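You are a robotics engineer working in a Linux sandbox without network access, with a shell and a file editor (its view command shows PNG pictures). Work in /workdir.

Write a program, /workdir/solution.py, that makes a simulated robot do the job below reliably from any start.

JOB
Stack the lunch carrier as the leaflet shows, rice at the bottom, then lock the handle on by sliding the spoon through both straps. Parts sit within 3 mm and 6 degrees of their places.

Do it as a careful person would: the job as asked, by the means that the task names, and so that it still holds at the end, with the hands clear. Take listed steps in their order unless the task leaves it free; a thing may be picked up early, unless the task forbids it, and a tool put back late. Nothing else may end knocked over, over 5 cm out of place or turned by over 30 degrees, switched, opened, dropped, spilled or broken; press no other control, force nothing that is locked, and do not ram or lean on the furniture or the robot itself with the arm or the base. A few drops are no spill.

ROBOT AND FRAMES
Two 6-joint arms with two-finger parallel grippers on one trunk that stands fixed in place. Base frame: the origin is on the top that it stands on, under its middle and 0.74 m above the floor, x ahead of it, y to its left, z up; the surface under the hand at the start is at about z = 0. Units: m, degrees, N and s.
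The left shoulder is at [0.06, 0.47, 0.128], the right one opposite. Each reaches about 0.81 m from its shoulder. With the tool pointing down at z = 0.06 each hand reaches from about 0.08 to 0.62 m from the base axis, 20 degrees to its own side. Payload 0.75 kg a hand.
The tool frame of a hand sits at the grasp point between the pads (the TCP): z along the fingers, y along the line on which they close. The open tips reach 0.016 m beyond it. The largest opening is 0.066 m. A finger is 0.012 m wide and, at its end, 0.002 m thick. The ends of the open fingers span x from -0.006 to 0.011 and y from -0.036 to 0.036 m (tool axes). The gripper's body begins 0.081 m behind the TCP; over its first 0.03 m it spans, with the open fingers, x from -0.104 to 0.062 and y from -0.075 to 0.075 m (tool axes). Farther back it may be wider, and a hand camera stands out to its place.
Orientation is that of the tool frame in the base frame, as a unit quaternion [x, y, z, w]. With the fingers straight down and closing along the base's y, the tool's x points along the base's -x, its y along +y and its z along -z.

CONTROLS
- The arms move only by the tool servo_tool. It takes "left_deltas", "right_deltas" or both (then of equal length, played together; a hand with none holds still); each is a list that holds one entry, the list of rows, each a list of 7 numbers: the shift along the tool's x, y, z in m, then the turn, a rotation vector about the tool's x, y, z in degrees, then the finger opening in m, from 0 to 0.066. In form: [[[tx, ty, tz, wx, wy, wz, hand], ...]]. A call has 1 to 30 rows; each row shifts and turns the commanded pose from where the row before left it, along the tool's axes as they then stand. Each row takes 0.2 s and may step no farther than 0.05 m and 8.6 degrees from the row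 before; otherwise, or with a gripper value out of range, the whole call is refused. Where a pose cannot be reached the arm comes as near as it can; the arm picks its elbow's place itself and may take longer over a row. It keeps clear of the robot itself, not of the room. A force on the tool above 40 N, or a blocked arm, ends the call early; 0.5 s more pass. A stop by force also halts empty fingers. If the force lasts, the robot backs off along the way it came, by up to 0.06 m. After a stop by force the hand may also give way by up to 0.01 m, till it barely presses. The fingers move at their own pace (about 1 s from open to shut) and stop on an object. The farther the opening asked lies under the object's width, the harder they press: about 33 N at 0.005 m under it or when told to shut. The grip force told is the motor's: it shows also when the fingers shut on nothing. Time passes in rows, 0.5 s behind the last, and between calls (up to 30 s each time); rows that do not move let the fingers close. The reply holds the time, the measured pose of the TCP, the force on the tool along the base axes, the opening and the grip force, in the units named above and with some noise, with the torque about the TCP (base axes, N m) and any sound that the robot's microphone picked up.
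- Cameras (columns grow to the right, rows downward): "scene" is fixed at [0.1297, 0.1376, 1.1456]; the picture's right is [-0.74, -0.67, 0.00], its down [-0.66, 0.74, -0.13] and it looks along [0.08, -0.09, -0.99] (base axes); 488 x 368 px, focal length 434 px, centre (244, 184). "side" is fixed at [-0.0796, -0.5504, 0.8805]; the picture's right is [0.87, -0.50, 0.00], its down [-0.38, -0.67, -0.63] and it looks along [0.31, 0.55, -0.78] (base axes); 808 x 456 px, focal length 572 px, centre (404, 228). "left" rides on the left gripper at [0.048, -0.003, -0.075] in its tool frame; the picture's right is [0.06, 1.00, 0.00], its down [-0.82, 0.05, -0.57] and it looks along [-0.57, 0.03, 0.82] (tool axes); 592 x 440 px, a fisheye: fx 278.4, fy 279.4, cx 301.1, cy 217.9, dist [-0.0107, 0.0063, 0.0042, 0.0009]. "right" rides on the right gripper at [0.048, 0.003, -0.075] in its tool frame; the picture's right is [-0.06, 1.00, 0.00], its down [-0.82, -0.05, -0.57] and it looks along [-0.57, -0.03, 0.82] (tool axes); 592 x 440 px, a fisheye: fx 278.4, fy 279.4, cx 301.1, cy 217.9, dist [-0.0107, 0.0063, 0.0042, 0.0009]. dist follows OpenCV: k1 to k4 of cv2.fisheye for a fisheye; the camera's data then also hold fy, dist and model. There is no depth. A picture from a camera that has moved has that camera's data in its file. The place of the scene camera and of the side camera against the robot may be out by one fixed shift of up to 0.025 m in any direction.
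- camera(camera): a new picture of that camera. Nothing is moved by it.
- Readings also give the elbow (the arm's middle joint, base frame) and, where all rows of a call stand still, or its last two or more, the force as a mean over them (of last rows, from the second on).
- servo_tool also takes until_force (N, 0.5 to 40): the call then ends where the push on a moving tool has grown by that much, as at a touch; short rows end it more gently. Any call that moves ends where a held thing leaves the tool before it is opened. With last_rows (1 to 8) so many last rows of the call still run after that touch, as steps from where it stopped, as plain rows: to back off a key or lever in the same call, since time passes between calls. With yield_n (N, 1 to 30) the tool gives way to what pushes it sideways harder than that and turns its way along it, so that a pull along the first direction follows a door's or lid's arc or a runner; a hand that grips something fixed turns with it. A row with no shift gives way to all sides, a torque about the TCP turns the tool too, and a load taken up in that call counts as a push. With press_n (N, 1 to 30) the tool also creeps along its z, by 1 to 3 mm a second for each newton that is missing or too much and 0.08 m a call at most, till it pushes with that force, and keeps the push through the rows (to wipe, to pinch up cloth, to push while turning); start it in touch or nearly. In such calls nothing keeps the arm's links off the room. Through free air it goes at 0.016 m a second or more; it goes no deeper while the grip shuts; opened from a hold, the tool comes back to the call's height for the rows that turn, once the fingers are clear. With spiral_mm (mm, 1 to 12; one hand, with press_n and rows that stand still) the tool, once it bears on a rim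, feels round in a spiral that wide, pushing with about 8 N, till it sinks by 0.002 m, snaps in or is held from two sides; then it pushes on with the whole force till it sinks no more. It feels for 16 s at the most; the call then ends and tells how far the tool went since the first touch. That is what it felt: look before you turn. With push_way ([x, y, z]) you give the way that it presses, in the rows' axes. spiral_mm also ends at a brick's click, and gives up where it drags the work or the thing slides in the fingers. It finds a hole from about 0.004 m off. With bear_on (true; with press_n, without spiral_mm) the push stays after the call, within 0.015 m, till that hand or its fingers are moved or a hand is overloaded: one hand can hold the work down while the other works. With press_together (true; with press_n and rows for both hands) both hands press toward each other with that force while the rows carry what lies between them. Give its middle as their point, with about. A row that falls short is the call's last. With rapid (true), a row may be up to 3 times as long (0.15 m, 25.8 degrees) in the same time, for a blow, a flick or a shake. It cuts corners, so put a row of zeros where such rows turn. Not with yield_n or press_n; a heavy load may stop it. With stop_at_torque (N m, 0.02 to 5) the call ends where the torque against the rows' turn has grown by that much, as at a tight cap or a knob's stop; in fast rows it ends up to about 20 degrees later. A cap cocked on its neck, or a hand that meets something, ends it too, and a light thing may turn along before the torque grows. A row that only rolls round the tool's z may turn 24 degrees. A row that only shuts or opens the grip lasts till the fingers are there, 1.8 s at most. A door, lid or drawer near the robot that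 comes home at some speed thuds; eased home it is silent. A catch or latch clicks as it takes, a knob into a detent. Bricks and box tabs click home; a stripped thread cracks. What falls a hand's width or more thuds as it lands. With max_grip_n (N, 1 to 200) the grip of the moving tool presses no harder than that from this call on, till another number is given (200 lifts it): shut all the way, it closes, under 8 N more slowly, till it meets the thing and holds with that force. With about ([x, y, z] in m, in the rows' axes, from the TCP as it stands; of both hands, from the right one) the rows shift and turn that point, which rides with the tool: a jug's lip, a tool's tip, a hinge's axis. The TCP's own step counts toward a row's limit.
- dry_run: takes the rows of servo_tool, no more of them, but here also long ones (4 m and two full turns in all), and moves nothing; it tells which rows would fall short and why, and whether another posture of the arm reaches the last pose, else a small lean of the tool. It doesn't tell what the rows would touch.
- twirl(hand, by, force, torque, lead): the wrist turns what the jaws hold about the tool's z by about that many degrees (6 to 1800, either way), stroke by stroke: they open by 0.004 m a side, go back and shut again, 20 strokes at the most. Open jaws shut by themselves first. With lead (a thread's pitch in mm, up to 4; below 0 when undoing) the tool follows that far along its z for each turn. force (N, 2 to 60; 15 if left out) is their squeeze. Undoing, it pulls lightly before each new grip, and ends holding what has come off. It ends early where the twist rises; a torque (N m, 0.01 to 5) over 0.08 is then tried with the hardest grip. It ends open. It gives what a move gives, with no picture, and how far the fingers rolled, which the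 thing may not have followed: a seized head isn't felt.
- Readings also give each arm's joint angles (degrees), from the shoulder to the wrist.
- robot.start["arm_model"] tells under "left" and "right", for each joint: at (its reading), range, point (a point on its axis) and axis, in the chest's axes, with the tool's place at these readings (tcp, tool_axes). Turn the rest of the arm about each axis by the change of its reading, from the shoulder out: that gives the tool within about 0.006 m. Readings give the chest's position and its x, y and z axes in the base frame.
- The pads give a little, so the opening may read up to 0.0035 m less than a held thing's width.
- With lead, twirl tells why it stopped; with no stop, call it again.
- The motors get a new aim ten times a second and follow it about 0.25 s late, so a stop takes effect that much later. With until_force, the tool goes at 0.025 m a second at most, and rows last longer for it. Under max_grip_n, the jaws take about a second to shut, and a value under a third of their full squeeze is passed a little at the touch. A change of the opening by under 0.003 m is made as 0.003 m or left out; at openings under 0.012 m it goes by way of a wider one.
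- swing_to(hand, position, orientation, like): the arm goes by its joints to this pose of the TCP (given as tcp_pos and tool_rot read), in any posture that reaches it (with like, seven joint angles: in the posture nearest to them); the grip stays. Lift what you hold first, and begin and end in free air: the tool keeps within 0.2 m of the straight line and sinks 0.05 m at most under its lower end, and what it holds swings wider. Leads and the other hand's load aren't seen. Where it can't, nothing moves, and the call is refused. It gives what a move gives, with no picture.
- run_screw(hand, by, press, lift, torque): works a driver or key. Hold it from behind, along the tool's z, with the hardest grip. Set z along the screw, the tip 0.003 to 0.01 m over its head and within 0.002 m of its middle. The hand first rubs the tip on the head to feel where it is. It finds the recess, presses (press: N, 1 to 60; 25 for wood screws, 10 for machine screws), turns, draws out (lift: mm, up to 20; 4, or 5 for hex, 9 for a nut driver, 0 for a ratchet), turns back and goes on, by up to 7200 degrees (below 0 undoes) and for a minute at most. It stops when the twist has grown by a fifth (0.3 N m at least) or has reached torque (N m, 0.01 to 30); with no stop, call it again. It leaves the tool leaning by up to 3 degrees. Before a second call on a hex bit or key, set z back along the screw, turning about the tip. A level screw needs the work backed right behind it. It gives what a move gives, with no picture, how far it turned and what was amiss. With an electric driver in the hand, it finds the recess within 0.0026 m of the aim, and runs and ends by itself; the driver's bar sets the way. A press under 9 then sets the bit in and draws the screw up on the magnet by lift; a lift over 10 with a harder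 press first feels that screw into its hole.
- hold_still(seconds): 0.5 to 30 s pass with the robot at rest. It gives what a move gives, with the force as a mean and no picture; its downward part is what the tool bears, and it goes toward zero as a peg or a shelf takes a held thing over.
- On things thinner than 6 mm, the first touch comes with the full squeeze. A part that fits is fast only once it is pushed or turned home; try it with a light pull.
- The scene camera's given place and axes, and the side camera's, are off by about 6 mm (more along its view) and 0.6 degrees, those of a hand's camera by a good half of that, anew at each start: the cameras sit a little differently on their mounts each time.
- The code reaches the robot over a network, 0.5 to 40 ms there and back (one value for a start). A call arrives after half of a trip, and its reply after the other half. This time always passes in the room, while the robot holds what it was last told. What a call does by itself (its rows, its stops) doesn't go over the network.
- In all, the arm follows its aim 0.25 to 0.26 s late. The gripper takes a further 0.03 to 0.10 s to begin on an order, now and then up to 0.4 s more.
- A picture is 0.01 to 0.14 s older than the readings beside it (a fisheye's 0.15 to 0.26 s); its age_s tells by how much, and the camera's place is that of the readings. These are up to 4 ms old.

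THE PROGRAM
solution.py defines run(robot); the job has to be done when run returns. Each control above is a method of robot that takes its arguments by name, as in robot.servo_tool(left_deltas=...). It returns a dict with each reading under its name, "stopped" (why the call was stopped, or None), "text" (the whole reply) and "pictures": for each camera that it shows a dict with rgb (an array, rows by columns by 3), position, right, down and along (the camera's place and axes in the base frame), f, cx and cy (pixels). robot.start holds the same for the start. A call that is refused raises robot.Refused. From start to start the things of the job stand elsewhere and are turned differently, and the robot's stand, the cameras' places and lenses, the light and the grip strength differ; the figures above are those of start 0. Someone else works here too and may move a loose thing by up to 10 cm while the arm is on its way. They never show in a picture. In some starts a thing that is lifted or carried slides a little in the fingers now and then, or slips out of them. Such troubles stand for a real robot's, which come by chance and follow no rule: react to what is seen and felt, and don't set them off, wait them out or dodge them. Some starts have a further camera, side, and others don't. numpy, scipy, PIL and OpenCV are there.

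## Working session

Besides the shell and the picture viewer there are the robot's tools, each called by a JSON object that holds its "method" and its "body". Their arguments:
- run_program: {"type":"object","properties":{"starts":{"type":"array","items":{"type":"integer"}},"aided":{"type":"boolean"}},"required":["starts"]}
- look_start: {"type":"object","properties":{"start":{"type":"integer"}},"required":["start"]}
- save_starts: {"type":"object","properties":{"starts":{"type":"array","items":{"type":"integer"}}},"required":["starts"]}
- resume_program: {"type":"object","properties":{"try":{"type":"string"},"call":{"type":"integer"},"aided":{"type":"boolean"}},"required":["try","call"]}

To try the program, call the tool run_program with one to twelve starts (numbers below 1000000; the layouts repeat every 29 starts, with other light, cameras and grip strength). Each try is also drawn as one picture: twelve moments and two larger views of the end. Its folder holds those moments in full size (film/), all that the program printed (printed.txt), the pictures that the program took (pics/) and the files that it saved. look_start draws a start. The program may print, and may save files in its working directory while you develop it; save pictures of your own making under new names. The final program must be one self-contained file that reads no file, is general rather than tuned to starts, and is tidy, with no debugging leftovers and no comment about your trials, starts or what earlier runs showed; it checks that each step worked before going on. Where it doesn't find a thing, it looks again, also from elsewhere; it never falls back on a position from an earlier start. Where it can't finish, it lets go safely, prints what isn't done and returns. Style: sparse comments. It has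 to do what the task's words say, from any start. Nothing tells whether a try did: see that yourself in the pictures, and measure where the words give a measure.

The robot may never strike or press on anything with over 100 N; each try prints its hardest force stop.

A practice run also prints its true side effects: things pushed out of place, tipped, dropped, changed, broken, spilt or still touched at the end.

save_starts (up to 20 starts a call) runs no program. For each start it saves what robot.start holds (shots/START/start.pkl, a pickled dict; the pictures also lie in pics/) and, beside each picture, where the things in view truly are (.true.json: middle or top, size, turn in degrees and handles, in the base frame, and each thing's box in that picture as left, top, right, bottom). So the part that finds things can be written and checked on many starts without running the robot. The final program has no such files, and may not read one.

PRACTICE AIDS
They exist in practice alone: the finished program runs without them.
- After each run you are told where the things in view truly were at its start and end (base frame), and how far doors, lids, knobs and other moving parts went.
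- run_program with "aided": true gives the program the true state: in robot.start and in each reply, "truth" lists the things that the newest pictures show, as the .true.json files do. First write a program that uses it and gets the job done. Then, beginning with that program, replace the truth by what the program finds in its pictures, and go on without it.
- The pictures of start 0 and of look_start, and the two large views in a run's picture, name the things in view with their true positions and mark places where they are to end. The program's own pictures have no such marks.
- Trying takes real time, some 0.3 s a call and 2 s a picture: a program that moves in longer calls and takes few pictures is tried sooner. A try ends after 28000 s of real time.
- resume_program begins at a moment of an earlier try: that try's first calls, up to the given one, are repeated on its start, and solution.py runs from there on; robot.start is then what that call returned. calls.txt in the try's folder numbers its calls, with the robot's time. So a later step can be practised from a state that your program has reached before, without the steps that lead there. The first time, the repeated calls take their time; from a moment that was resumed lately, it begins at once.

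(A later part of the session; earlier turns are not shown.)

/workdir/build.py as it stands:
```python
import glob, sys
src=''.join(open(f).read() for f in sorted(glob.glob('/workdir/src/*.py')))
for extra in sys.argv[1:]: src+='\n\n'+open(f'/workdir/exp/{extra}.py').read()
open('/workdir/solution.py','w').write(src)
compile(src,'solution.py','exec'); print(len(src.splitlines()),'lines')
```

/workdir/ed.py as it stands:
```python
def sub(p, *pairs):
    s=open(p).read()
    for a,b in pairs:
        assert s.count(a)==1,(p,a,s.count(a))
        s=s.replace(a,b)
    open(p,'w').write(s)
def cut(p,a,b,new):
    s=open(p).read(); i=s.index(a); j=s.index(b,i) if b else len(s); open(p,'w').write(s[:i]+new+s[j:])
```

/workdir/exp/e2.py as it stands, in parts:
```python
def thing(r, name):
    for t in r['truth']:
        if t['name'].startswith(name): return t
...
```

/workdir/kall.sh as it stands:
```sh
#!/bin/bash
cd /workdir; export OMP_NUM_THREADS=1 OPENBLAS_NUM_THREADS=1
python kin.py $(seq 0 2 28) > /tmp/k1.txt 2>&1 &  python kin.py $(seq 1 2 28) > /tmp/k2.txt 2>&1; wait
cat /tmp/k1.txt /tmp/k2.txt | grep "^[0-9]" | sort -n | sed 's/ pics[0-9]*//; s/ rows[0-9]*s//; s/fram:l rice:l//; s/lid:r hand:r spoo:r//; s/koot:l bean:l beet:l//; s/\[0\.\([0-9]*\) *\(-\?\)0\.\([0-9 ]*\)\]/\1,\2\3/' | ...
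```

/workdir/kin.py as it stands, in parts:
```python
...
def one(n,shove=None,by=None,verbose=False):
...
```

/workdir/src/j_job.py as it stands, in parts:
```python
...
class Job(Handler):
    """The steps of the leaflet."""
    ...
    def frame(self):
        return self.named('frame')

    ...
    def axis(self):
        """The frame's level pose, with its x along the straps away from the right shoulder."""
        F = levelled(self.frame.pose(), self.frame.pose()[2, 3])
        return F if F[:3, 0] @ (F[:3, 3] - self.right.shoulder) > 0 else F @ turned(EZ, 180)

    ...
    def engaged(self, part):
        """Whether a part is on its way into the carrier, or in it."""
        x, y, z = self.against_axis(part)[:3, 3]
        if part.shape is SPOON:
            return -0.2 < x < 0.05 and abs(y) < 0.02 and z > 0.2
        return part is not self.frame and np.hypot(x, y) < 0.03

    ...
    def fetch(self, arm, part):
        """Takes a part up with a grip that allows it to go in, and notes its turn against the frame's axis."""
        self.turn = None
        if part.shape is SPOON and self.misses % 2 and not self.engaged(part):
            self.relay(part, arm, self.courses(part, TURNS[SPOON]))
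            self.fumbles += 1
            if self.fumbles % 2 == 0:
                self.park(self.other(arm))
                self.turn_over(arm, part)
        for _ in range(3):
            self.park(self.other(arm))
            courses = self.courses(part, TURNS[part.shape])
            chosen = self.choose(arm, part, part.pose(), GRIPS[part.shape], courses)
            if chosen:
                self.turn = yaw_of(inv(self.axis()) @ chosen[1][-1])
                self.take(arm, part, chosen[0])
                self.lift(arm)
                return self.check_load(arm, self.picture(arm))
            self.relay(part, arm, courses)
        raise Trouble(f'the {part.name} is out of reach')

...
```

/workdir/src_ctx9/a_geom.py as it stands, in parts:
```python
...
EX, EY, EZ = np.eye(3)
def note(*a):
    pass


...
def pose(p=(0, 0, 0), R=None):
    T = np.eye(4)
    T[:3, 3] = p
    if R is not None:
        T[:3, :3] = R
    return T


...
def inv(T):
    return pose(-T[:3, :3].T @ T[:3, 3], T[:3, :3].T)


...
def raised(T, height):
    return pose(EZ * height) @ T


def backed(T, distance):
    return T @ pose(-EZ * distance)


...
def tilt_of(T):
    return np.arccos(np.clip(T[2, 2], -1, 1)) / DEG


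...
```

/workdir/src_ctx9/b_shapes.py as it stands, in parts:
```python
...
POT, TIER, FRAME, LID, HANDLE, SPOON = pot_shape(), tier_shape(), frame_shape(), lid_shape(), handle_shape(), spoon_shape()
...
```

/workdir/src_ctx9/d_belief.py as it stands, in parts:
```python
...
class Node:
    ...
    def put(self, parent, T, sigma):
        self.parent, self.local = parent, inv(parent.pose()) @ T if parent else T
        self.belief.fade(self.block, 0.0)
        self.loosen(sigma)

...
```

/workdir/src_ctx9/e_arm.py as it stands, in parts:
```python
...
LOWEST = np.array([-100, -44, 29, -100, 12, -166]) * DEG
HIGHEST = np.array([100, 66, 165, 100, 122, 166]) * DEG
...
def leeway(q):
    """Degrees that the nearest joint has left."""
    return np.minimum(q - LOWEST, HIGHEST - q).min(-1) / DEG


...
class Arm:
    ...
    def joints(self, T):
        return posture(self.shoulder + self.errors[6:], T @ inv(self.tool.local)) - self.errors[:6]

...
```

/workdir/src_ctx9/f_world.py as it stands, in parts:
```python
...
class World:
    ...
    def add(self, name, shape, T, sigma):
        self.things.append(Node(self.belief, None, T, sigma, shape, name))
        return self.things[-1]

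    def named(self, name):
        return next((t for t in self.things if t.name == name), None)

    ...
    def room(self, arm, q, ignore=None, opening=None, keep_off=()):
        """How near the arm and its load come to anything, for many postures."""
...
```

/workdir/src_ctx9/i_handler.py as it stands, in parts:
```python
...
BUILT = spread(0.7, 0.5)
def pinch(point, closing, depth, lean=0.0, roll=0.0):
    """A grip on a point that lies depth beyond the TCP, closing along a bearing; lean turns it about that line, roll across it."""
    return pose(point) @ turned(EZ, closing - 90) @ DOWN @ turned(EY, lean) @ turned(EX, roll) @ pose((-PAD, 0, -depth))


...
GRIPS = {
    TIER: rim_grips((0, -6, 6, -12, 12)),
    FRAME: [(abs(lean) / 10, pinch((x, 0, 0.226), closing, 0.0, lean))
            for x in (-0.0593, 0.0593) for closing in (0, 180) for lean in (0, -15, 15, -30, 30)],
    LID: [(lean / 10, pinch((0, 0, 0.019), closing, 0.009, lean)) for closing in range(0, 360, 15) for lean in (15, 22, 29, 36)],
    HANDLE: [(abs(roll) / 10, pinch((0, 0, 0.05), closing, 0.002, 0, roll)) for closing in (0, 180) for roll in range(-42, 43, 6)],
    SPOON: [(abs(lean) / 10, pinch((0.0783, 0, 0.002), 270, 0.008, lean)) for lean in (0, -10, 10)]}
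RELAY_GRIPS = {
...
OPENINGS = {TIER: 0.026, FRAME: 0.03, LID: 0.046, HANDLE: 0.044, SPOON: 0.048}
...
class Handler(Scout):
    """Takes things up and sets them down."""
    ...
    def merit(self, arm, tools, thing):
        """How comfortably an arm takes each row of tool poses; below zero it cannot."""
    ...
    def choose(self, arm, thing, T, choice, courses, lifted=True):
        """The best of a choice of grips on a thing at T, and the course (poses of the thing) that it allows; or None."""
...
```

{"method": "run_program", "body": {"starts": [2966,2969,2970,2971,2972,2973,2974,2975,2976,2977,2978,2979]}}

```text
start 2966: the program ran to its end; ended at 974 s after 605 calls; force stops 0; side effects: none; picture: runs/038_start2966/film.png
truly, at the start (base frame, m): carrier frame middle [0.322, 0.067, 0.124], turned 83.0 degrees; rice tier middle [0.427, 0.243, 0.031], turned 27.0 degrees; sambar tier middle [0.239, -0.097, 0.031], turned -11.0 degrees; kootu tier middle [0.256, 0.48, 0.031], turned -150.0 degrees; beans tier middle [0.216, 0.279, 0.031], turned -173.0 degrees; beetroot tier middle [0.479, 0.42, 0.03], turned 117.0 degrees; carrier lid middle [0.246, -0.256, 0.02], turned 126.0 degrees; carrier handle middle [0.385, -0.115, 0.037], turned -90.0 degrees; locking spoon middle [0.453, -0.222, 0.019], turned -90.0 degrees; draining board middle [0.345, -0.185, 0.01], turned -90.0 degrees; lunch carrier leaflet middle [0.633, 0.083, 0.133], turned -91.0 degrees; draining board middle [0.338, 0.346, 0.004], turned -90.0 degrees
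truly, at the end (base frame, m): carrier frame middle [0.28, 0.05, 0.124], turned 67.0 degrees; rice tier middle [0.28, 0.049, 0.027], turned -113.0 degrees; sambar tier middle [0.28, 0.048, 0.067], turned 67.0 degrees; kootu tier middle [0.28, 0.048, 0.107], turned -113.0 degrees; beans tier middle [0.279, 0.049, 0.147], turned -113.0 degrees; beetroot tier middle [0.28, 0.048, 0.187], turned 68.0 degrees; carrier lid middle [0.281, 0.048, 0.216], turned -48.0 degrees; carrier handle middle [0.28, 0.05, 0.258], turned -113.0 degrees; locking spoon middle [0.271, 0.03, 0.231], turned -113.0 degrees; draining board middle [0.338, 0.346, 0.004], turned -90.0 degrees; draining board middle [0.345, -0.185, 0.01], turned -90.0 degrees; lunch carrier leaflet middle [0.633, 0.083, 0.133], turned -91.0 degrees
the carrier is stacked and locked

start 2969: the program ran to its end; ended at 714 s after 420 calls; force stops 0; side effects: none; picture: runs/038_start2969/film.png
truly, at the start (base frame, m): carrier frame middle [0.25, 0.112, 0.124], turned 99.0 degrees; rice tier middle [0.444, 0.212, 0.031], turned 75.0 degrees; sambar tier middle [0.214, -0.073, 0.031], turned -42.0 degrees; kootu tier middle [0.276, 0.468, 0.031], turned 149.0 degrees; beans tier middle [0.268, 0.28, 0.031], turned -92.0 degrees; beetroot tier middle [0.464, 0.409, 0.031], turned 48.0 degrees; carrier lid middle [0.241, -0.283, 0.02], turned -155.0 degrees; carrier handle middle [0.385, -0.115, 0.037], turned -90.0 degrees; locking spoon middle [0.453, -0.223, 0.019], turned -90.0 degrees; draining board middle [0.345, -0.185, 0.01], turned -90.0 degrees; lunch carrier leaflet middle [0.643, 0.055, 0.133], turned -91.0 degrees; draining board middle [0.343, 0.357, 0.004], turned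 -92.0 degrees
truly, at the end (base frame, m): carrier frame middle [0.278, 0.051, 0.124], turned 67.0 degrees; rice tier middle [0.279, 0.05, 0.027], turned 67.0 degrees; sambar tier middle [0.279, 0.05, 0.067], turned -113.0 degrees; kootu tier middle [0.278, 0.05, 0.107], turned -114.0 degrees; beans tier middle [0.279, 0.05, 0.147], turned 66.0 degrees; beetroot tier middle [0.278, 0.05, 0.187], turned 66.0 degrees; carrier lid middle [0.279, 0.05, 0.216], turned 154.0 degrees; carrier handle middle [0.279, 0.051, 0.258], turned -113.0 degrees; locking spoon middle [0.27, 0.029, 0.231], turned -114.0 degrees; draining board middle [0.343, 0.357, 0.004], turned -92.0 degrees; draining board middle [0.345, -0.185, 0.01], turned -90.0 degrees; spice box lid middle [0.4, -0.38, -0.142], turned -90.0 degrees; draining board middle [0.35, -0.38, -0.176], turned -90.0 degrees; lunch carrier leaflet middle [0.643, 0.055, 0.133], turned -91.0 degrees
the carrier is stacked and locked

start 2970: the program ran to its end; ended at 889 s after 553 calls; force stops 0; side effects: none; picture: runs/038_start2970/film.png
truly, at the start (base frame, m): carrier frame middle [0.304, 0.096, 0.124], turned 84.0 degrees; rice tier middle [0.448, 0.28, 0.031], turned 7.0 degrees; sambar tier middle [0.216, -0.09, 0.031], turned -35.0 degrees; kootu tier middle [0.286, 0.426, 0.031], turned -91.0 degrees; beans tier middle [0.241, 0.262, 0.031], turned -68.0 degrees; beetroot tier middle [0.485, 0.493, 0.031], turned 139.0 degrees; carrier lid middle [0.34, -0.304, 0.02], turned 6.0 degrees; carrier handle middle [0.371, -0.104, 0.037], turned -87.0 degrees; locking spoon middle [0.444, -0.208, 0.019], turned -87.0 degrees; draining board middle [0.334, -0.176, 0.01], turned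 -87.0 degrees; lunch carrier leaflet middle [0.63, 0.08, 0.133], turned -90.0 degrees; draining board middle [0.357, 0.345, 0.004], turned -91.0 degrees
truly, at the end (base frame, m): carrier frame middle [0.281, 0.058, 0.124], turned 67.0 degrees; rice tier middle [0.281, 0.057, 0.027], turned 67.0 degrees; sambar tier middle [0.282, 0.057, 0.067], turned 67.0 degrees; kootu tier middle [0.282, 0.057, 0.107], turned -113.0 degrees; beans tier middle [0.282, 0.056, 0.147], turned 67.0 degrees; beetroot tier middle [0.282, 0.056, 0.187], turned 67.0 degrees; carrier lid middle [0.281, 0.057, 0.216], turned 171.0 degrees; carrier handle middle [0.281, 0.058, 0.258], turned -113.0 degrees; locking spoon middle [0.272, 0.037, 0.231], turned -113.0 degrees; draining board middle [0.357, 0.345, 0.004], turned -91.0 degrees; draining board middle [0.334, -0.176, 0.01], turned -87.0 degrees; spice box lid middle [0.4, -0.38, -0.142], turned -90.0 degrees; draining board middle [0.35, -0.38, -0.176], turned -90.0 degrees; lunch carrier leaflet middle [0.63, 0.08, 0.133], turned -90.0 degrees
the right arm stopped in row 16 (right hand): the held thing left the tool; the commanded pose is now the measured one
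the handle is not where it was
the carrier is stacked and locked

start 2971: the program ran to its end; ended at 1371 s after 901 calls; force stops 0; side effects: none; picture: runs/038_start2971/film.png
truly, at the start (base frame, m): carrier frame middle [0.31, 0.08, 0.124], turned -90.0 degrees; rice tier middle [0.43, 0.263, 0.031], turned -36.0 degrees; sambar tier middle [0.204, -0.075, 0.03], turned 36.0 degrees; kootu tier middle [0.292, 0.469, 0.031], turned 171.0 degrees; beans tier middle [0.26, 0.228, 0.031], turned -87.0 degrees; beetroot tier middle [0.489, 0.433, 0.029], turned 79.0 degrees; carrier lid middle [0.261, -0.296, 0.02], turned 123.0 degrees; carrier handle middle [0.385, -0.115, 0.037], turned -90.0 degrees; locking spoon middle [0.453, -0.223, 0.019], turned -90.0 degrees; draining board middle [0.345, -0.185, 0.01], turned -90.0 degrees; draining board middle [0.345, 0.345, 0.004], turned -90.0 degrees; lunch carrier leaflet middle [0.633, 0.083, 0.133], turned -89.0 degrees
truly, at the end (base frame, m): carrier frame middle [0.285, 0.056, 0.124], turned -113.0 degrees; rice tier middle [0.285, 0.055, 0.027], turned 68.0 degrees; sambar tier middle [0.285, 0.055, 0.067], turned 67.0 degrees; kootu tier middle [0.285, 0.056, 0.107], turned -113.0 degrees; beans tier middle [0.285, 0.056, 0.147], turned -112.0 degrees; beetroot tier middle [0.285, 0.057, 0.187], turned 68.0 degrees; carrier lid middle [0.286, 0.056, 0.216], turned -19.0 degrees; carrier handle middle [0.285, 0.056, 0.258], turned -113.0 degrees; locking spoon middle [0.276, 0.037, 0.231], turned -113.0 degrees; draining board middle [0.345, 0.345, 0.004], turned -90.0 degrees; draining board middle [0.343, -0.186, 0.01], turned -90.0 degrees; lunch carrier leaflet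 middle [0.633, 0.083, 0.133], turned -89.0 degrees
the spoon has turned in the fingers
the spoon has turned in the fingers
the fingers have missed the spoon
the spoon is caught on its way in
the spoon has turned in the fingers
the spoon has turned in the fingers
the spoon has turned in the fingers
the carrier is stacked and locked

start 2972: the program ran to its end; ended at 711 s after 434 calls; force stops 0; side effects: none; picture: runs/038_start2972/film.png
truly, at the start (base frame, m): carrier frame middle [0.272, 0.084, 0.124], turned 111.0 degrees; rice tier middle [0.417, 0.265, 0.031], turned -90.0 degrees; sambar tier middle [0.283, -0.088, 0.031], turned -94.0 degrees; kootu tier middle [0.239, 0.505, 0.03], turned 24.0 degrees; beans tier middle [0.196, 0.263, 0.029], turned 89.0 degrees; beetroot tier middle [0.463, 0.434, 0.031], turned 65.0 degrees; carrier lid middle [0.24, -0.251, 0.02], turned 56.0 degrees; carrier handle middle [0.394, -0.106, 0.037], turned -94.0 degrees; locking spoon middle [0.455, -0.218, 0.019], turned -94.0 degrees; draining board middle [0.345, 0.345, 0.004], turned -90.0 degrees; draining board middle [0.349, -0.173, 0.01], turned -94.0 degrees; lunch carrier leaflet middle [0.625, 0.097, 0.133], turned -86.0 degrees
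truly, at the end (base frame, m): carrier frame middle [0.28, 0.07, 0.124], turned 68.0 degrees; rice tier middle [0.281, 0.07, 0.027], turned -112.0 degrees; sambar tier middle [0.281, 0.069, 0.067], turned -112.0 degrees; kootu tier middle [0.28, 0.069, 0.107], turned 68.0 degrees; beans tier middle [0.28, 0.069, 0.147], turned -112.0 degrees; beetroot tier middle [0.28, 0.07, 0.187], turned 68.0 degrees; carrier lid middle [0.28, 0.07, 0.216], turned -117.0 degrees; carrier handle middle [0.28, 0.069, 0.258], turned -112.0 degrees; locking spoon middle [0.271, 0.05, 0.231], turned -112.0 degrees; draining board middle [0.345, 0.345, 0.004], turned -90.0 degrees; draining board middle [0.349, -0.173, 0.01], turned -94.0 degrees; lunch carrier leaflet middle [0.625, 0.097, 0.133], turned -86.0 degrees
the carrier is stacked and locked

start 2973: the program ran to its end; ended at 898 s after 525 calls; force stops 0; side effects: none; picture: runs/038_start2973/film.png
truly, at the start (base frame, m): carrier frame middle [0.251, 0.074, 0.124], turned 24.0 degrees; rice tier middle [0.412, 0.242, 0.031], turned -105.0 degrees; sambar tier middle [0.225, -0.142, 0.031], turned -178.0 degrees; kootu tier middle [0.309, 0.511, 0.03], turned -6.0 degrees; beans tier middle [0.26, 0.272, 0.031], turned -92.0 degrees; beetroot tier middle [0.48, 0.469, 0.03], turned -87.0 degrees; carrier lid middle [0.358, -0.344, 0.02], turned 8.0 degrees; carrier handle middle [0.369, -0.119, 0.037], turned -82.0 degrees; locking spoon middle [0.452, -0.216, 0.019], turned -82.0 degrees; draining board middle [0.34, -0.194, 0.01], turned -82.0 degrees; lunch carrier leaflet middle [0.639, 0.102, 0.133], turned -91.0 degrees; draining board middle [0.334, 0.35, 0.004], turned -92.0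 degrees
truly, at the end (base frame, m): carrier frame middle [0.288, 0.039, 0.124], turned 66.0 degrees; rice tier middle [0.288, 0.038, 0.027], turned -113.0 degrees; sambar tier middle [0.288, 0.037, 0.067], turned -114.0 degrees; kootu tier middle [0.288, 0.037, 0.107], turned 66.0 degrees; beans tier middle [0.287, 0.037, 0.147], turned -113.0 degrees; beetroot tier middle [0.287, 0.038, 0.187], turned -113.0 degrees; carrier lid middle [0.288, 0.038, 0.216], turned 108.0 degrees; carrier handle middle [0.288, 0.038, 0.258], turned -114.0 degrees; locking spoon middle [0.278, 0.017, 0.231], turned -114.0 degrees; draining board middle [0.334, 0.35, 0.004], turned -92.0 degrees; draining board middle [0.34, -0.194, 0.01], turned -82.0 degrees; lunch carrier leaflet middle [0.639, 0.102, 0.133], turned -91.0 degrees
the left arm stopped in row 6 (left hand): the held thing left the tool; the commanded pose is now the measured one
the left arm stopped in row 6 (left hand): the held thing left the tool; the commanded pose is now the measured one
the left arm stopped in row 20 (left hand): the held thing left the tool; the commanded pose is now the measured one
the carrier is stacked and locked

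start 2974: the program ran to its end; ended at 844 s after 480 calls; force stops 0; side effects: none; picture: runs/038_start2974/film.png
truly, at the start (base frame, m): carrier frame middle [0.21, 0.133, 0.124], turned 9.0 degrees; rice tier middle [0.367, 0.101, 0.023], turned 91.0 degrees; sambar tier middle [0.149, -0.055, 0.029], turned -176.0 degrees; kootu tier middle [0.248, 0.538, 0.031], turned -146.0 degrees; beans tier middle [0.247, 0.315, 0.031], turned 49.0 degrees; beetroot tier middle [0.44, 0.546, 0.03], turned -40.0 degrees; carrier lid middle [0.241, -0.284, 0.02], turned -164.0 degrees; carrier handle middle [0.335, -0.065, 0.037], turned -90.0 degrees; locking spoon middle [0.403, -0.172, 0.019], turned -90.0 degrees; draining board middle [0.295, -0.135, 0.01], turned -90.0 degrees; lunch carrier leaflet middle [0.58, 0.13, 0.133], turned -90.0 degrees; draining board middle [0.315, 0.419, 0.004], turned -83.0 degrees
truly, at the end (base frame, m): carrier frame middle [0.21, 0.108, 0.124], turned 76.0 degrees; rice tier middle [0.21, 0.108, 0.027], turned -104.0 degrees; sambar tier middle [0.21, 0.107, 0.067], turned -104.0 degrees; kootu tier middle [0.211, 0.107, 0.107], turned 77.0 degrees; beans tier middle [0.21, 0.108, 0.147], turned -104.0 degrees; beetroot tier middle [0.211, 0.108, 0.187], turned 76.0 degrees; carrier lid middle [0.21, 0.109, 0.216], turned 122.0 degrees; carrier handle middle [0.211, 0.109, 0.258], turned -104.0 degrees; locking spoon middle [0.206, 0.088, 0.231], turned -104.0 degrees; draining board middle [0.315, 0.419, 0.004], turned -83.0 degrees; draining board middle [0.295, -0.135, 0.01], turned -90.0 degrees; lunch carrier leaflet middle [0.58, 0.13, 0.133], turned -90.0 degrees
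the spoon does not sit in its place
the spoon is out of reach
the spoon is out of reach
the spoon is out of reach
the spoon is out of reach
the spoon is out of reach
the spoon is out of reach
the spoon is out of reach
the spoon is out of reach
the spoon is out of reach
not in place: spoon

start 2975: the program ran to its end; ended at 759 s after 468 calls; force stops 0; side effects: none; picture: runs/038_start2975/film.png
truly, at the start (base frame, m): carrier frame middle [0.352, 0.08, 0.124], turned -11.0 degrees; rice tier middle [0.417, 0.265, 0.031], turned -90.0 degrees; sambar tier middle [0.254, -0.085, 0.031], turned -107.0 degrees; kootu tier middle [0.253, 0.402, 0.031], turned 1.0 degrees; beans tier middle [0.201, 0.218, 0.029], turned -83.0 degrees; beetroot tier middle [0.45, 0.51, 0.029], turned 107.0 degrees; carrier lid middle [0.347, -0.273, 0.02], turned 115.0 degrees; carrier handle middle [0.385, -0.115, 0.037], turned -90.0 degrees; locking spoon middle [0.453, -0.223, 0.019], turned -90.0 degrees; draining board middle [0.345, -0.185, 0.01], turned -90.0 degrees; draining board middle [0.345, 0.345, 0.004], turned -90.0 degrees; lunch carrier leaflet middle [0.621, 0.14, 0.133], turned -86.0 degrees
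truly, at the end (base frame, m): carrier frame middle [0.273, 0.047, 0.124], turned 68.0 degrees; rice tier middle [0.273, 0.047, 0.027], turned -113.0 degrees; sambar tier middle [0.274, 0.047, 0.067], turned -113.0 degrees; kootu tier middle [0.273, 0.046, 0.107], turned -113.0 degrees; beans tier middle [0.274, 0.046, 0.147], turned -113.0 degrees; beetroot tier middle [0.273, 0.046, 0.187], turned 67.0 degrees; carrier lid middle [0.273, 0.047, 0.216], turned 120.0 degrees; carrier handle middle [0.273, 0.047, 0.258], turned -112.0 degrees; locking spoon middle [0.264, 0.026, 0.231], turned -112.0 degrees; draining board middle [0.345, 0.345, 0.004], turned -90.0 degrees; draining board middle [0.345, -0.185, 0.01], turned -90.0 degrees; lunch carrier leaflet middle [0.621, 0.14, 0.133], turned -86.0 degrees
the lid is not where it was
the carrier is stacked and locked

start 2976: the program ran to its end; ended at 901 s after 539 calls; force stops 0; side effects: none; picture: runs/038_start2976/film.png
truly, at the start (base frame, m): carrier frame middle [0.333, 0.097, 0.124], turned -72.0 degrees; rice tier middle [0.412, 0.276, 0.031], turned -87.0 degrees; sambar tier middle [0.222, -0.1, 0.031], turned -6.0 degrees; kootu tier middle [0.285, 0.452, 0.031], turned -125.0 degrees; beans tier middle [0.23, 0.268, 0.031], turned 120.0 degrees; beetroot tier middle [0.476, 0.498, 0.029], turned 154.0 degrees; carrier lid middle [0.265, -0.338, 0.02], turned -16.0 degrees; carrier handle middle [0.361, -0.073, 0.037], turned 98.0 degrees; locking spoon middle [0.449, -0.228, 0.019], turned -88.0 degrees; draining board middle [0.34, -0.194, 0.01], turned -88.0 degrees; lunch carrier leaflet middle [0.615, 0.158, 0.133], turned -84.0 degrees; draining board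 middle [0.336, 0.352, 0.004], turned -87.0 degrees
truly, at the end (base frame, m): carrier frame middle [0.272, 0.042, 0.124], turned -112.0 degrees; rice tier middle [0.272, 0.041, 0.027], turned 68.0 degrees; sambar tier middle [0.272, 0.04, 0.067], turned -113.0 degrees; kootu tier middle [0.273, 0.041, 0.107], turned 68.0 degrees; beans tier middle [0.272, 0.042, 0.147], turned -112.0 degrees; beetroot tier middle [0.271, 0.042, 0.187], turned -112.0 degrees; carrier lid middle [0.271, 0.042, 0.216], turned 64.0 degrees; carrier handle middle [0.272, 0.041, 0.258], turned 68.0 degrees; locking spoon middle [0.264, 0.022, 0.231], turned -112.0 degrees; draining board middle [0.336, 0.352, 0.004], turned -87.0 degrees; draining board middle [0.34, -0.194, 0.01], turned -88.0 degrees; lunch carrier leaflet middle [0.615, 0.158, 0.133], turned -84.0 degrees
the left arm stopped in row 7 (left hand): the held thing left the tool; the commanded pose is now the measured one
the kootu is not where it was
the carrier is stacked and locked

start 2977: the program ran to its end; ended at 777 s after 461 calls; force stops 0; side effects: none; picture: runs/038_start2977/film.png
truly, at the start (base frame, m): carrier frame middle [0.247, 0.076, 0.124], turned 98.0 degrees; rice tier middle [0.407, 0.255, 0.031], turned -90.0 degrees; sambar tier middle [0.206, -0.079, 0.03], turned 179.0 degrees; kootu tier middle [0.26, 0.444, 0.031], turned -44.0 degrees; beans tier middle [0.236, 0.246, 0.031], turned 58.0 degrees; beetroot tier middle [0.476, 0.482, 0.03], turned 37.0 degrees; carrier lid middle [0.26, -0.314, 0.02], turned 93.0 degrees; carrier handle middle [0.385, -0.115, 0.037], turned -90.0 degrees; locking spoon middle [0.453, -0.222, 0.019], turned -90.0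 degrees; draining board middle [0.345, -0.185, 0.01], turned -90.0 degrees; lunch carrier leaflet middle [0.614, 0.119, 0.133], turned -94.0 degrees; draining board middle [0.335, 0.335, 0.004], turned -90.0 degrees
truly, at the end (base frame, m): carrier frame middle [0.28, 0.052, 0.124], turned 66.0 degrees; rice tier middle [0.281, 0.051, 0.027], turned -114.0 degrees; sambar tier middle [0.281, 0.05, 0.067], turned -114.0 degrees; kootu tier middle [0.281, 0.05, 0.107], turned 66.0 degrees; beans tier middle [0.281, 0.05, 0.147], turned -114.0 degrees; beetroot tier middle [0.28, 0.051, 0.187], turned 66.0 degrees; carrier lid middle [0.28, 0.051, 0.216], turned 57.0 degrees; carrier handle middle [0.281, 0.052, 0.258], turned -114.0 degrees; locking spoon middle [0.272, 0.03, 0.231], turned -114.0 degrees; draining board middle [0.335, 0.335, 0.004], turned -90.0 degrees; draining board middle [0.345, -0.185, 0.01], turned -90.0 degrees; lunch carrier leaflet middle [0.614, 0.119, 0.133], turned -94.0 degrees
the sambar is not where it was
the carrier is stacked and locked

start 2978: the program ran to its end; ended at 746 s after 470 calls; force stops 0; side effects: none; picture: runs/038_start2978/film.png
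truly, at the start (base frame, m): carrier frame middle [0.31, 0.08, 0.124], turned -90.0 degrees; rice tier middle [0.417, 0.265, 0.031], turned -90.0 degrees; sambar tier middle [0.207, -0.093, 0.031], turned 4.0 degrees; kootu tier middle [0.236, 0.465, 0.031], turned -108.0 degrees; beans tier middle [0.179, 0.229, 0.027], turned -100.0 degrees; beetroot tier middle [0.423, 0.498, 0.031], turned -103.0 degrees; carrier lid middle [0.251, -0.284, 0.02], turned 9.0 degrees; carrier handle middle [0.376, -0.093, 0.037], turned -91.0 degrees; locking spoon middle [0.443, -0.201, 0.019], turned -91.0 degrees; draining board middle [0.335, -0.162, 0.01], turned -91.0 degrees; draining board middle [0.345, 0.345, 0.004], turned -90.0 degrees; lunch carrier leaflet middle [0.631, 0.161, 0.133], turned -89.0 degrees
truly, at the end (base frame, m): carrier frame middle [0.301, 0.07, 0.124], turned -114.0 degrees; rice tier middle [0.301, 0.07, 0.027], turned -114.0 degrees; sambar tier middle [0.301, 0.069, 0.067], turned 66.0 degrees; kootu tier middle [0.3, 0.069, 0.107], turned 66.0 degrees; beans tier middle [0.302, 0.069, 0.147], turned 66.0 degrees; beetroot tier middle [0.301, 0.07, 0.187], turned -114.0 degrees; carrier lid middle [0.301, 0.07, 0.216], turned -28.0 degrees; carrier handle middle [0.302, 0.071, 0.258], turned -114.0 degrees; locking spoon middle [0.293, 0.05, 0.231], turned -114.0 degrees; draining board middle [0.345, 0.345, 0.004], turned -90.0 degrees; draining board middle [0.335, -0.162, 0.01], turned -91.0 degrees; lunch carrier leaflet middle [0.631, 0.161, 0.133], turned -89.0 degrees
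the carrier is stacked and locked

start 2979: the program ran to its end; ended at 853 s after 501 calls; force stops 0; side effects: none; picture: runs/038_start2979/film.png
truly, at the start (base frame, m): carrier frame middle [0.377, 0.071, 0.124], turned -6.0 degrees; rice tier middle [0.426, 0.285, 0.031], turned 179.0 degrees; sambar tier middle [0.202, -0.068, 0.03], turned -30.0 degrees; kootu tier middle [0.225, 0.423, 0.031], turned -67.0 degrees; beans tier middle [0.198, 0.202, 0.029], turned -153.0 degrees; beetroot tier middle [0.407, 0.504, 0.029], turned 56.0 degrees; carrier lid middle [0.332, -0.351, 0.019], turned -23.0 degrees; carrier handle middle [0.385, -0.115, 0.037], turned -90.0 degrees; locking spoon middle [0.453, -0.223, 0.019], turned -90.0 degrees; lunch carrier leaflet middle [0.621, 0.117, 0.133], turned -91.0 degrees; draining board middle [0.349, 0.342, 0.004], turned -92.0 degrees; draining board middle [0.345, -0.185, 0.01], turned -90.0 degrees
truly, at the end (base frame, m): carrier frame middle [0.277, 0.047, 0.124], turned 66.0 degrees; rice tier middle [0.276, 0.046, 0.027], turned 66.0 degrees; sambar tier middle [0.277, 0.046, 0.067], turned -113.0 degrees; kootu tier middle [0.277, 0.045, 0.107], turned 67.0 degrees; beans tier middle [0.276, 0.046, 0.147], turned -114.0 degrees; beetroot tier middle [0.277, 0.047, 0.187], turned 66.0 degrees; carrier lid middle [0.277, 0.047, 0.216], turned -46.0 degrees; carrier handle middle [0.276, 0.048, 0.258], turned -113.0 degrees; locking spoon middle [0.268, 0.028, 0.231], turned -113.0 degrees; draining board middle [0.349, 0.342, 0.004], turned -92.0 degrees; draining board middle [0.345, -0.185, 0.01], turned -90.0 degrees; lunch carrier leaflet middle [0.621, 0.117, 0.133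], turned -91.0 degrees
the lid is caught on its way in
the spoon has turned in the fingers
the carrier is stacked and locked
```

View /workdir/runs/038_start2974/film.png

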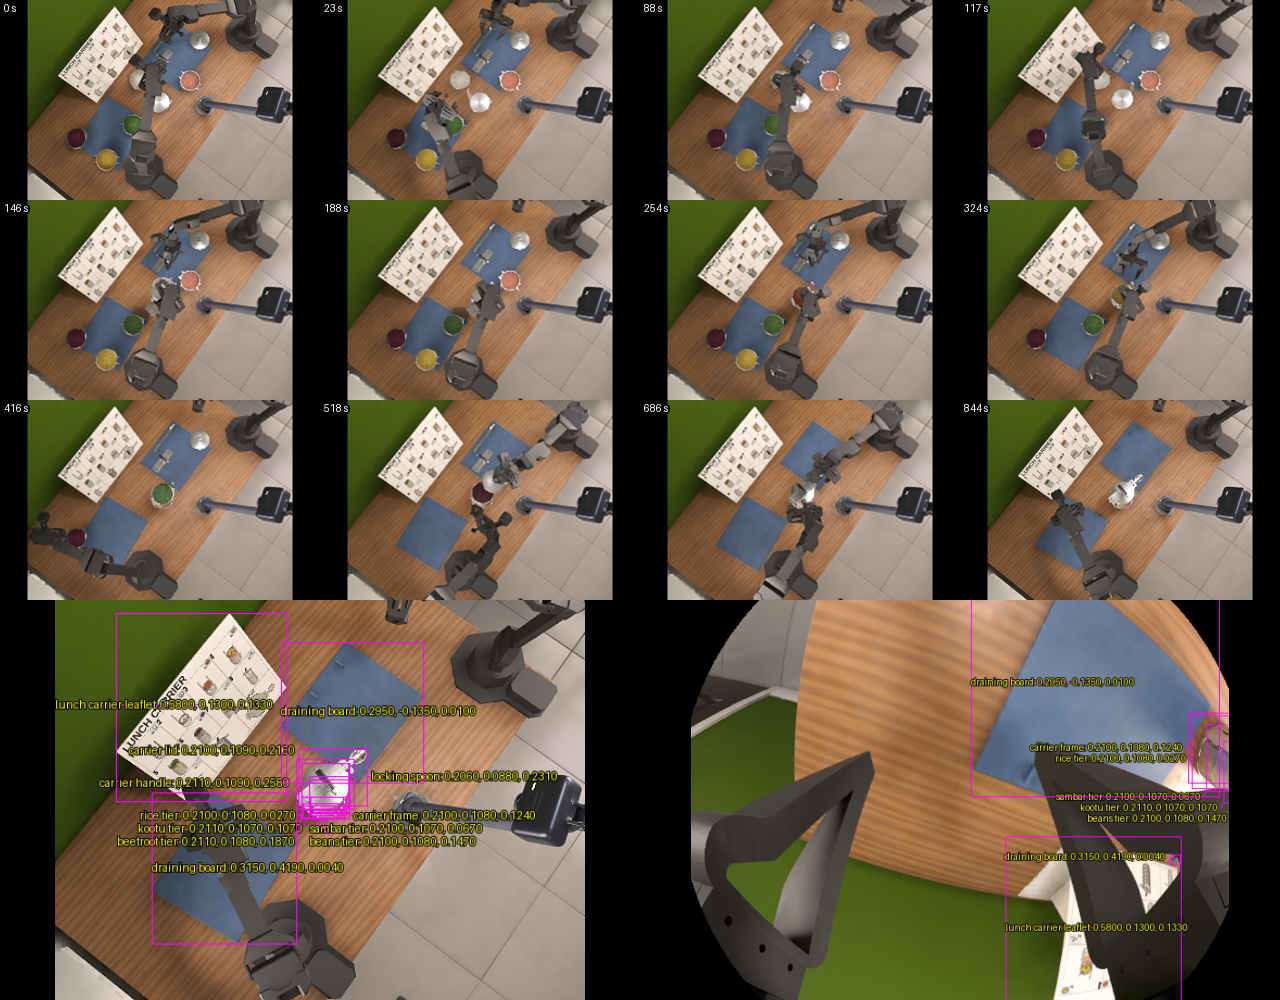

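```bash
cd /workdir && export OMP_NUM_THREADS=1 OPENBLAS_NUM_THREADS=1; cat > t55.py <<'E'
from kin import *
import kin, io, contextlib
_s=Handler.spots
for a in sys.argv[2:]:
    x,y=map(float,a.split(','))
    Handler.spots=lambda s,t,m: np.array([[x,y,0.]]) if t.shape is FRAME else _s(s,t,m)
    with contextlib.redirect_stdout(io.StringIO()): j=one(int(sys.argv[1]))
    print(a,j.stacked,end=' ')
    for n in ('handle','spoon'):
        p=j.named(n); c=j.choose(j.right,p,p.pose(),GRIPS[p.shape],[[p.pose()]],lifted=False); print(n,bool(c),end=' ')
    print()
    for _,G in GRIPS[SPOON]:
        q=j.right.joints(np.array([backed(p.pose()@G,d) for d in (0,.04,.06,.08)]))
        print('    leeway',leeway(q).round(),'joint',np.minimum(q-LOWEST,HIGHEST-q).argmin(1),'room',(1000*j.room(j.right,q,p,OPENINGS[SPOON])).round())
E
python t55.py 16 .21,.108 .24,.1 > /tmp/a.txt 2>&1 & python t55.py 18 .28,.05 .3,.07 .28,.085 > /tmp/b.txt 2>&1; wait; cat /tmp/a.txt /tmp/b.txt
```

```text
.21,.108 8 handle True spoon True 
    leeway [  9. -18. -18. -18.] joint [2 2 2 2] room [16. 30. 41. 55.]
    leeway [25. 19. 12.  4.] joint [0 2 2 2] room [18. 33. 45. 73.]
    leeway [-18. -18. -18. -18.] joint [2 2 2 2] room [ 6. 34. 43. 54.]
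.24,.1 8 handle True spoon True 
    leeway [  8. -18. -18. -18.] joint [2 2 2 2] room [16. 30. 42. 55.]
    leeway [28. 18. 12.  3.] joint [0 2 2 2] room [18. 33. 45. 73.]
    leeway [-18. -18. -18. -18.] joint [2 2 2 2] room [ 5. 34. 43. 54.]
.28,.05 8 handle True spoon True 
    leeway [ 20.  10.   0. -18.] joint [4 4 2 2] room [16. 32. 38. 55.]
    leeway [33. 27. 23. 19.] joint [0 4 4 4] room [18. 33. 45. 73.]
    leeway [  3. -18. -18. -18.] joint [4 2 2 2] room [10. 27. 35. 44.]
.3,.07 8 handle True spoon True 
    leeway [ 13. -18. -18. -18.] joint [2 2 2 2] room [16. 31. 42. 55.]
    leeway [30. 21. 16.  8.] joint [2 2 2 2] room [18. 33. 45. 73.]
    leeway [-18. -18. -18. -18.] joint [2 2 2 2] room [ 7. 35. 42. 49.]
.28,.085 8 handle True spoon True 
    leeway [  9. -18. -18. -18.] joint [2 2 2 2] room [16. 30. 41. 55.]
    leeway [28. 19. 12.  4.] joint [2 2 2 2] room [18. 33. 45. 73.]
    leeway [-18. -18. -18. -18.] joint [2 2 2 2] room [ 5. 34. 43. 54.]
```

```bash
cd /workdir && export OMP_NUM_THREADS=1 OPENBLAS_NUM_THREADS=1; python - <<'E'
import ed
ed.sub('src/i_handler.py',
('''    SPOON: [(abs(lean) / 10, pinch((0.0783, 0, 0.002), 270, 0.008, lean)) for lean in (0, -10, 10)]}''',
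'''    SPOON: [(abs(lean / 10) ** 3, pinch((0.0783, 0, 0.002), 270, 0.008, lean)) for lean in (0, -10, 10, -20)]}'''))
E
cat > t55.py <<'E'
from kin import *
import kin, io, contextlib
_s=Handler.spots
def best(j,p,T,lifted):
    m=j.merit(j.right,[[T@G,backed(T@G,.08),raised(T@G,lifted*.08)] for _,G in GRIPS[p.shape]],p)
    return m.round().astype(int).tolist() if p.shape is SPOON else int(m.max())
for a in sys.argv[2:]:
    x,y=map(float,a.split(','))
    Handler.spots=lambda s,t,m: np.array([[x,y,0.]]) if t.shape is FRAME else _s(s,t,m)
    with contextlib.redirect_stdout(io.StringIO()): j=one(int(sys.argv[1]))
    for extra in (0,.012):
        j.frame.put(None,j.axis()@pose(EX*extra)@inv(j.axis())@j.frame.pose(),BUILT)
        things=list(j.things); sp,h,l=(j.named(n) for n in ('spoon','handle','lid'))
        print(a,extra,j.stacked,'spoon adj',best(j,sp,sp.pose(),0),'fetch',[best(j,sp,sp.pose()@pose(EX*d),1) for d in (.014,.05)],'handle adj',best(j,h,h.pose(),0),end=' ')
        j.things.remove(sp); print('fetch',best(j,h,h.pose(),1),end=' '); j.things.remove(h); print('lid',best(j,l,l.pose(),0),'fetch',best(j,l,l.pose(),1)); j.things=things
E
python t55.py 16 .21,.108 .24,.1 > /tmp/a.txt 2>&1 & python t55.py 18 .28,.05 .3,.07 .28,.085 > /tmp/b.txt 2>&1; wait; cat /tmp/a.txt /tmp/b.txt
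```

```text
.21,.108 0 8 spoon adj [-19, 3, -19, 10] fetch [[-19, 2, -19, 10], [-1, 10, -19, 10]] handle adj 10 fetch 0 lid 3 fetch 0
.21,.108 0.012 8 spoon adj [-19, -11, -19, 10] fetch [[-19, -13, -19, 10], [-19, 10, -19, 10]] handle adj 10 fetch -18 lid 3 fetch 0
.24,.1 0 8 spoon adj [-19, 2, -19, 10] fetch [[-19, 2, -19, 10], [-1, 10, -19, 10]] handle adj 10 fetch -1 lid 3 fetch 0
.24,.1 0.012 8 spoon adj [-19, -12, -19, 10] fetch [[-19, -15, -19, 10], [-19, 10, -19, 10]] handle adj 10 fetch -18 lid 3 fetch 0
.28,.05 0 8 spoon adj [-19, 10, -19, 10] fetch [[-3, 10, -19, 10], [7, 10, -19, 10]] handle adj 10 fetch 10 lid 4 fetch 1
.28,.05 0.012 8 spoon adj [-19, 10, -19, 10] fetch [[-19, 10, -19, 10], [5, 10, -19, 10]] handle adj 10 fetch 10 lid 4 fetch 1
.3,.07 0 8 spoon adj [-19, 7, -19, 10] fetch [[-19, 6, -19, 10], [1, 10, -19, 10]] handle adj 10 fetch 3 lid 4 fetch 0
.3,.07 0.012 8 spoon adj [-19, -3, -19, 10] fetch [[-19, -3, -19, 10], [-6, 10, -19, 10]] handle adj 10 fetch -8 lid 3 fetch 0
.28,.085 0 8 spoon adj [-19, 3, -19, 10] fetch [[-19, 2, -19, 10], [-1, 10, -19, 10]] handle adj 10 fetch -1 lid 3 fetch 0
.28,.085 0.012 8 spoon adj [-19, -11, -19, 10] fetch [[-19, -13, -19, 10], [-19, 10, -19, 10]] handle adj 10 fetch -18 lid 3 fetch 0
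```

```bash
cd /workdir && export OMP_NUM_THREADS=1 OPENBLAS_NUM_THREADS=1; python - <<'E'
import ed
ed.sub('src/j_job.py',
('''            chosen = self.choose(arm, part, part.pose(), GRIPS[part.shape], courses)
''','''            chosen = self.choose(arm, part, part.pose(), GRIPS[part.shape], courses, lifted=not self.engaged(part))
'''))
E
cat > exp/short.py <<'E'
_insert = Job.insert; DONE = set()
def insert(s, arm, part, stages, place):
    if part.shape is SPOON and 'spoon' not in DONE:
        DONE.add('spoon'); back = pose(-0.005 * EX); s.seated = lambda p: True
        try: return _insert(s, arm, part, [*stages[:-1], back @ stages[-1]], back @ place)
        finally: del s.seated
    return _insert(s, arm, part, stages, place)
Job.insert = insert
_inspect = Job.inspect
def inspect_(s, part, hands):
    _inspect(s, part, hands)
    if part.name in ('lid', 'handle') and part.name not in DONE:
        DONE.add(part.name); s.stacked -= 1; note('AGAIN', part.name)
Job.inspect = inspect_
_take = Job.take
def take(s, arm, thing, grip):
    if thing.shape is SPOON: note('LEAN', round(180 - tilt_of(grip)))
    return _take(s, arm, thing, grip)
Job.take = take
E
./kall.sh | awk '{print $2}' | sort | uniq -c; python build.py rec log short
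```

```text
     29 ok
1968 lines
```

{"method": "run_program", "body": {"starts": [2974,2978,2945], "aided": true}}

```text
start 2974: the program ran to its end; ended at 999 s after 627 calls; force stops 0; side effects: none; picture: runs/039_start2974/film.png
truly, at the start (base frame, m): carrier frame middle [0.21, 0.133, 0.124], turned 9.0 degrees; rice tier middle [0.367, 0.101, 0.023], turned 91.0 degrees; sambar tier middle [0.149, -0.055, 0.029], turned -176.0 degrees; kootu tier middle [0.248, 0.538, 0.031], turned -146.0 degrees; beans tier middle [0.247, 0.315, 0.031], turned 49.0 degrees; beetroot tier middle [0.44, 0.546, 0.03], turned -40.0 degrees; carrier lid middle [0.241, -0.284, 0.02], turned -164.0 degrees; carrier handle middle [0.335, -0.065, 0.037], turned -90.0 degrees; locking spoon middle [0.403, -0.172, 0.019], turned -90.0 degrees; draining board middle [0.295, -0.135, 0.01], turned -90.0 degrees; lunch carrier leaflet middle [0.58, 0.13, 0.133], turned -90.0 degrees; draining board middle [0.315, 0.419, 0.004], turned -83.0 degrees
truly, at the end (base frame, m): carrier frame middle [0.208, 0.107, 0.124], turned 76.0 degrees; rice tier middle [0.208, 0.106, 0.027], turned 76.0 degrees; sambar tier middle [0.208, 0.106, 0.067], turned -104.0 degrees; kootu tier middle [0.209, 0.106, 0.107], turned 76.0 degrees; beans tier middle [0.209, 0.107, 0.147], turned -104.0 degrees; beetroot tier middle [0.208, 0.106, 0.187], turned -104.0 degrees; carrier lid middle [0.208, 0.107, 0.216], turned 108.0 degrees; carrier handle middle [0.208, 0.107, 0.258], turned -104.0 degrees; locking spoon middle [0.203, 0.085, 0.231], turned -104.0 degrees; draining board middle [0.315, 0.419, 0.004], turned -83.0 degrees; draining board middle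 [0.295, -0.135, 0.01], turned -90.0 degrees; lunch carrier leaflet middle [0.58, 0.13, 0.133], turned -90.0 degrees
the left arm stopped in row 9 (left hand): the held thing left the tool; the commanded pose is now the measured one
the spoon does not sit in its place
the carrier is stacked and locked

start 2978: the program ran to its end; ended at 906 s after 583 calls; force stops 0; side effects: none; picture: runs/039_start2978/film.png
truly, at the start (base frame, m): carrier frame middle [0.31, 0.08, 0.124], turned -90.0 degrees; rice tier middle [0.417, 0.265, 0.031], turned -90.0 degrees; sambar tier middle [0.207, -0.093, 0.031], turned 4.0 degrees; kootu tier middle [0.236, 0.465, 0.031], turned -108.0 degrees; beans tier middle [0.179, 0.229, 0.027], turned -100.0 degrees; beetroot tier middle [0.423, 0.498, 0.031], turned -103.0 degrees; carrier lid middle [0.251, -0.284, 0.02], turned 9.0 degrees; carrier handle middle [0.376, -0.093, 0.037], turned -91.0 degrees; locking spoon middle [0.443, -0.201, 0.019], turned -91.0 degrees; draining board middle [0.335, -0.162, 0.01], turned -91.0 degrees; draining board middle [0.345, 0.345, 0.004], turned -90.0 degrees; lunch carrier leaflet middle [0.631, 0.161, 0.133], turned -89.0 degrees
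truly, at the end (base frame, m): carrier frame middle [0.321, 0.07, 0.124], turned -116.0 degrees; rice tier middle [0.322, 0.069, 0.027], turned 64.0 degrees; sambar tier middle [0.322, 0.068, 0.067], turned 64.0 degrees; kootu tier middle [0.321, 0.069, 0.107], turned 64.0 degrees; beans tier middle [0.322, 0.069, 0.147], turned 64.0 degrees; beetroot tier middle [0.322, 0.069, 0.187], turned 64.0 degrees; carrier lid middle [0.322, 0.07, 0.216], turned 90.0 degrees; carrier handle middle [0.322, 0.071, 0.258], turned -116.0 degrees; locking spoon middle [0.312, 0.049, 0.231], turned -116.0 degrees; draining board middle [0.345, 0.345, 0.004], turned -90.0 degrees; draining board middle [0.335, -0.162, 0.01], turned -91.0 degrees; lunch carrier leaflet middle [0.631, 0.161, 0.133], turned -89.0 degrees
the spoon does not sit in its place
the carrier is stacked and locked

start 2945: the program ran to its end; ended at 900 s after 574 calls; force stops 0; side effects: none; picture: runs/039_start2945/film.png
truly, at the start (base frame, m): carrier frame middle [0.21, 0.133, 0.124], turned 9.0 degrees; rice tier middle [0.367, 0.101, 0.023], turned 91.0 degrees; sambar tier middle [0.149, -0.055, 0.029], turned -176.0 degrees; kootu tier middle [0.248, 0.538, 0.031], turned -146.0 degrees; beans tier middle [0.247, 0.315, 0.031], turned 49.0 degrees; beetroot tier middle [0.44, 0.546, 0.03], turned -40.0 degrees; carrier lid middle [0.241, -0.284, 0.02], turned -164.0 degrees; carrier handle middle [0.335, -0.065, 0.037], turned -90.0 degrees; locking spoon middle [0.403, -0.172, 0.019], turned -90.0 degrees; draining board middle [0.295, -0.135, 0.01], turned -90.0 degrees; lunch carrier leaflet middle [0.58, 0.13, 0.133], turned -90.0 degrees; draining board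 middle [0.315, 0.419, 0.004], turned -83.0 degrees
truly, at the end (base frame, m): carrier frame middle [0.241, 0.1, 0.124], turned 73.0 degrees; rice tier middle [0.241, 0.099, 0.027], turned -107.0 degrees; sambar tier middle [0.241, 0.1, 0.067], turned -107.0 degrees; kootu tier middle [0.241, 0.1, 0.107], turned 73.0 degrees; beans tier middle [0.242, 0.1, 0.147], turned 73.0 degrees; beetroot tier middle [0.242, 0.101, 0.187], turned 73.0 degrees; carrier lid middle [0.243, 0.1, 0.216], turned -46.0 degrees; carrier handle middle [0.241, 0.101, 0.258], turned -107.0 degrees; locking spoon middle [0.234, 0.08, 0.231], turned -107.0 degrees; draining board middle [0.315, 0.419, 0.004], turned -83.0 degrees; draining board middle [0.295, -0.135, 0.01], turned -90.0 degrees; lunch carrier leaflet middle [0.58, 0.13, 0.133], turned -90.0 degrees
the spoon does not sit in its place
the carrier is stacked and locked
```

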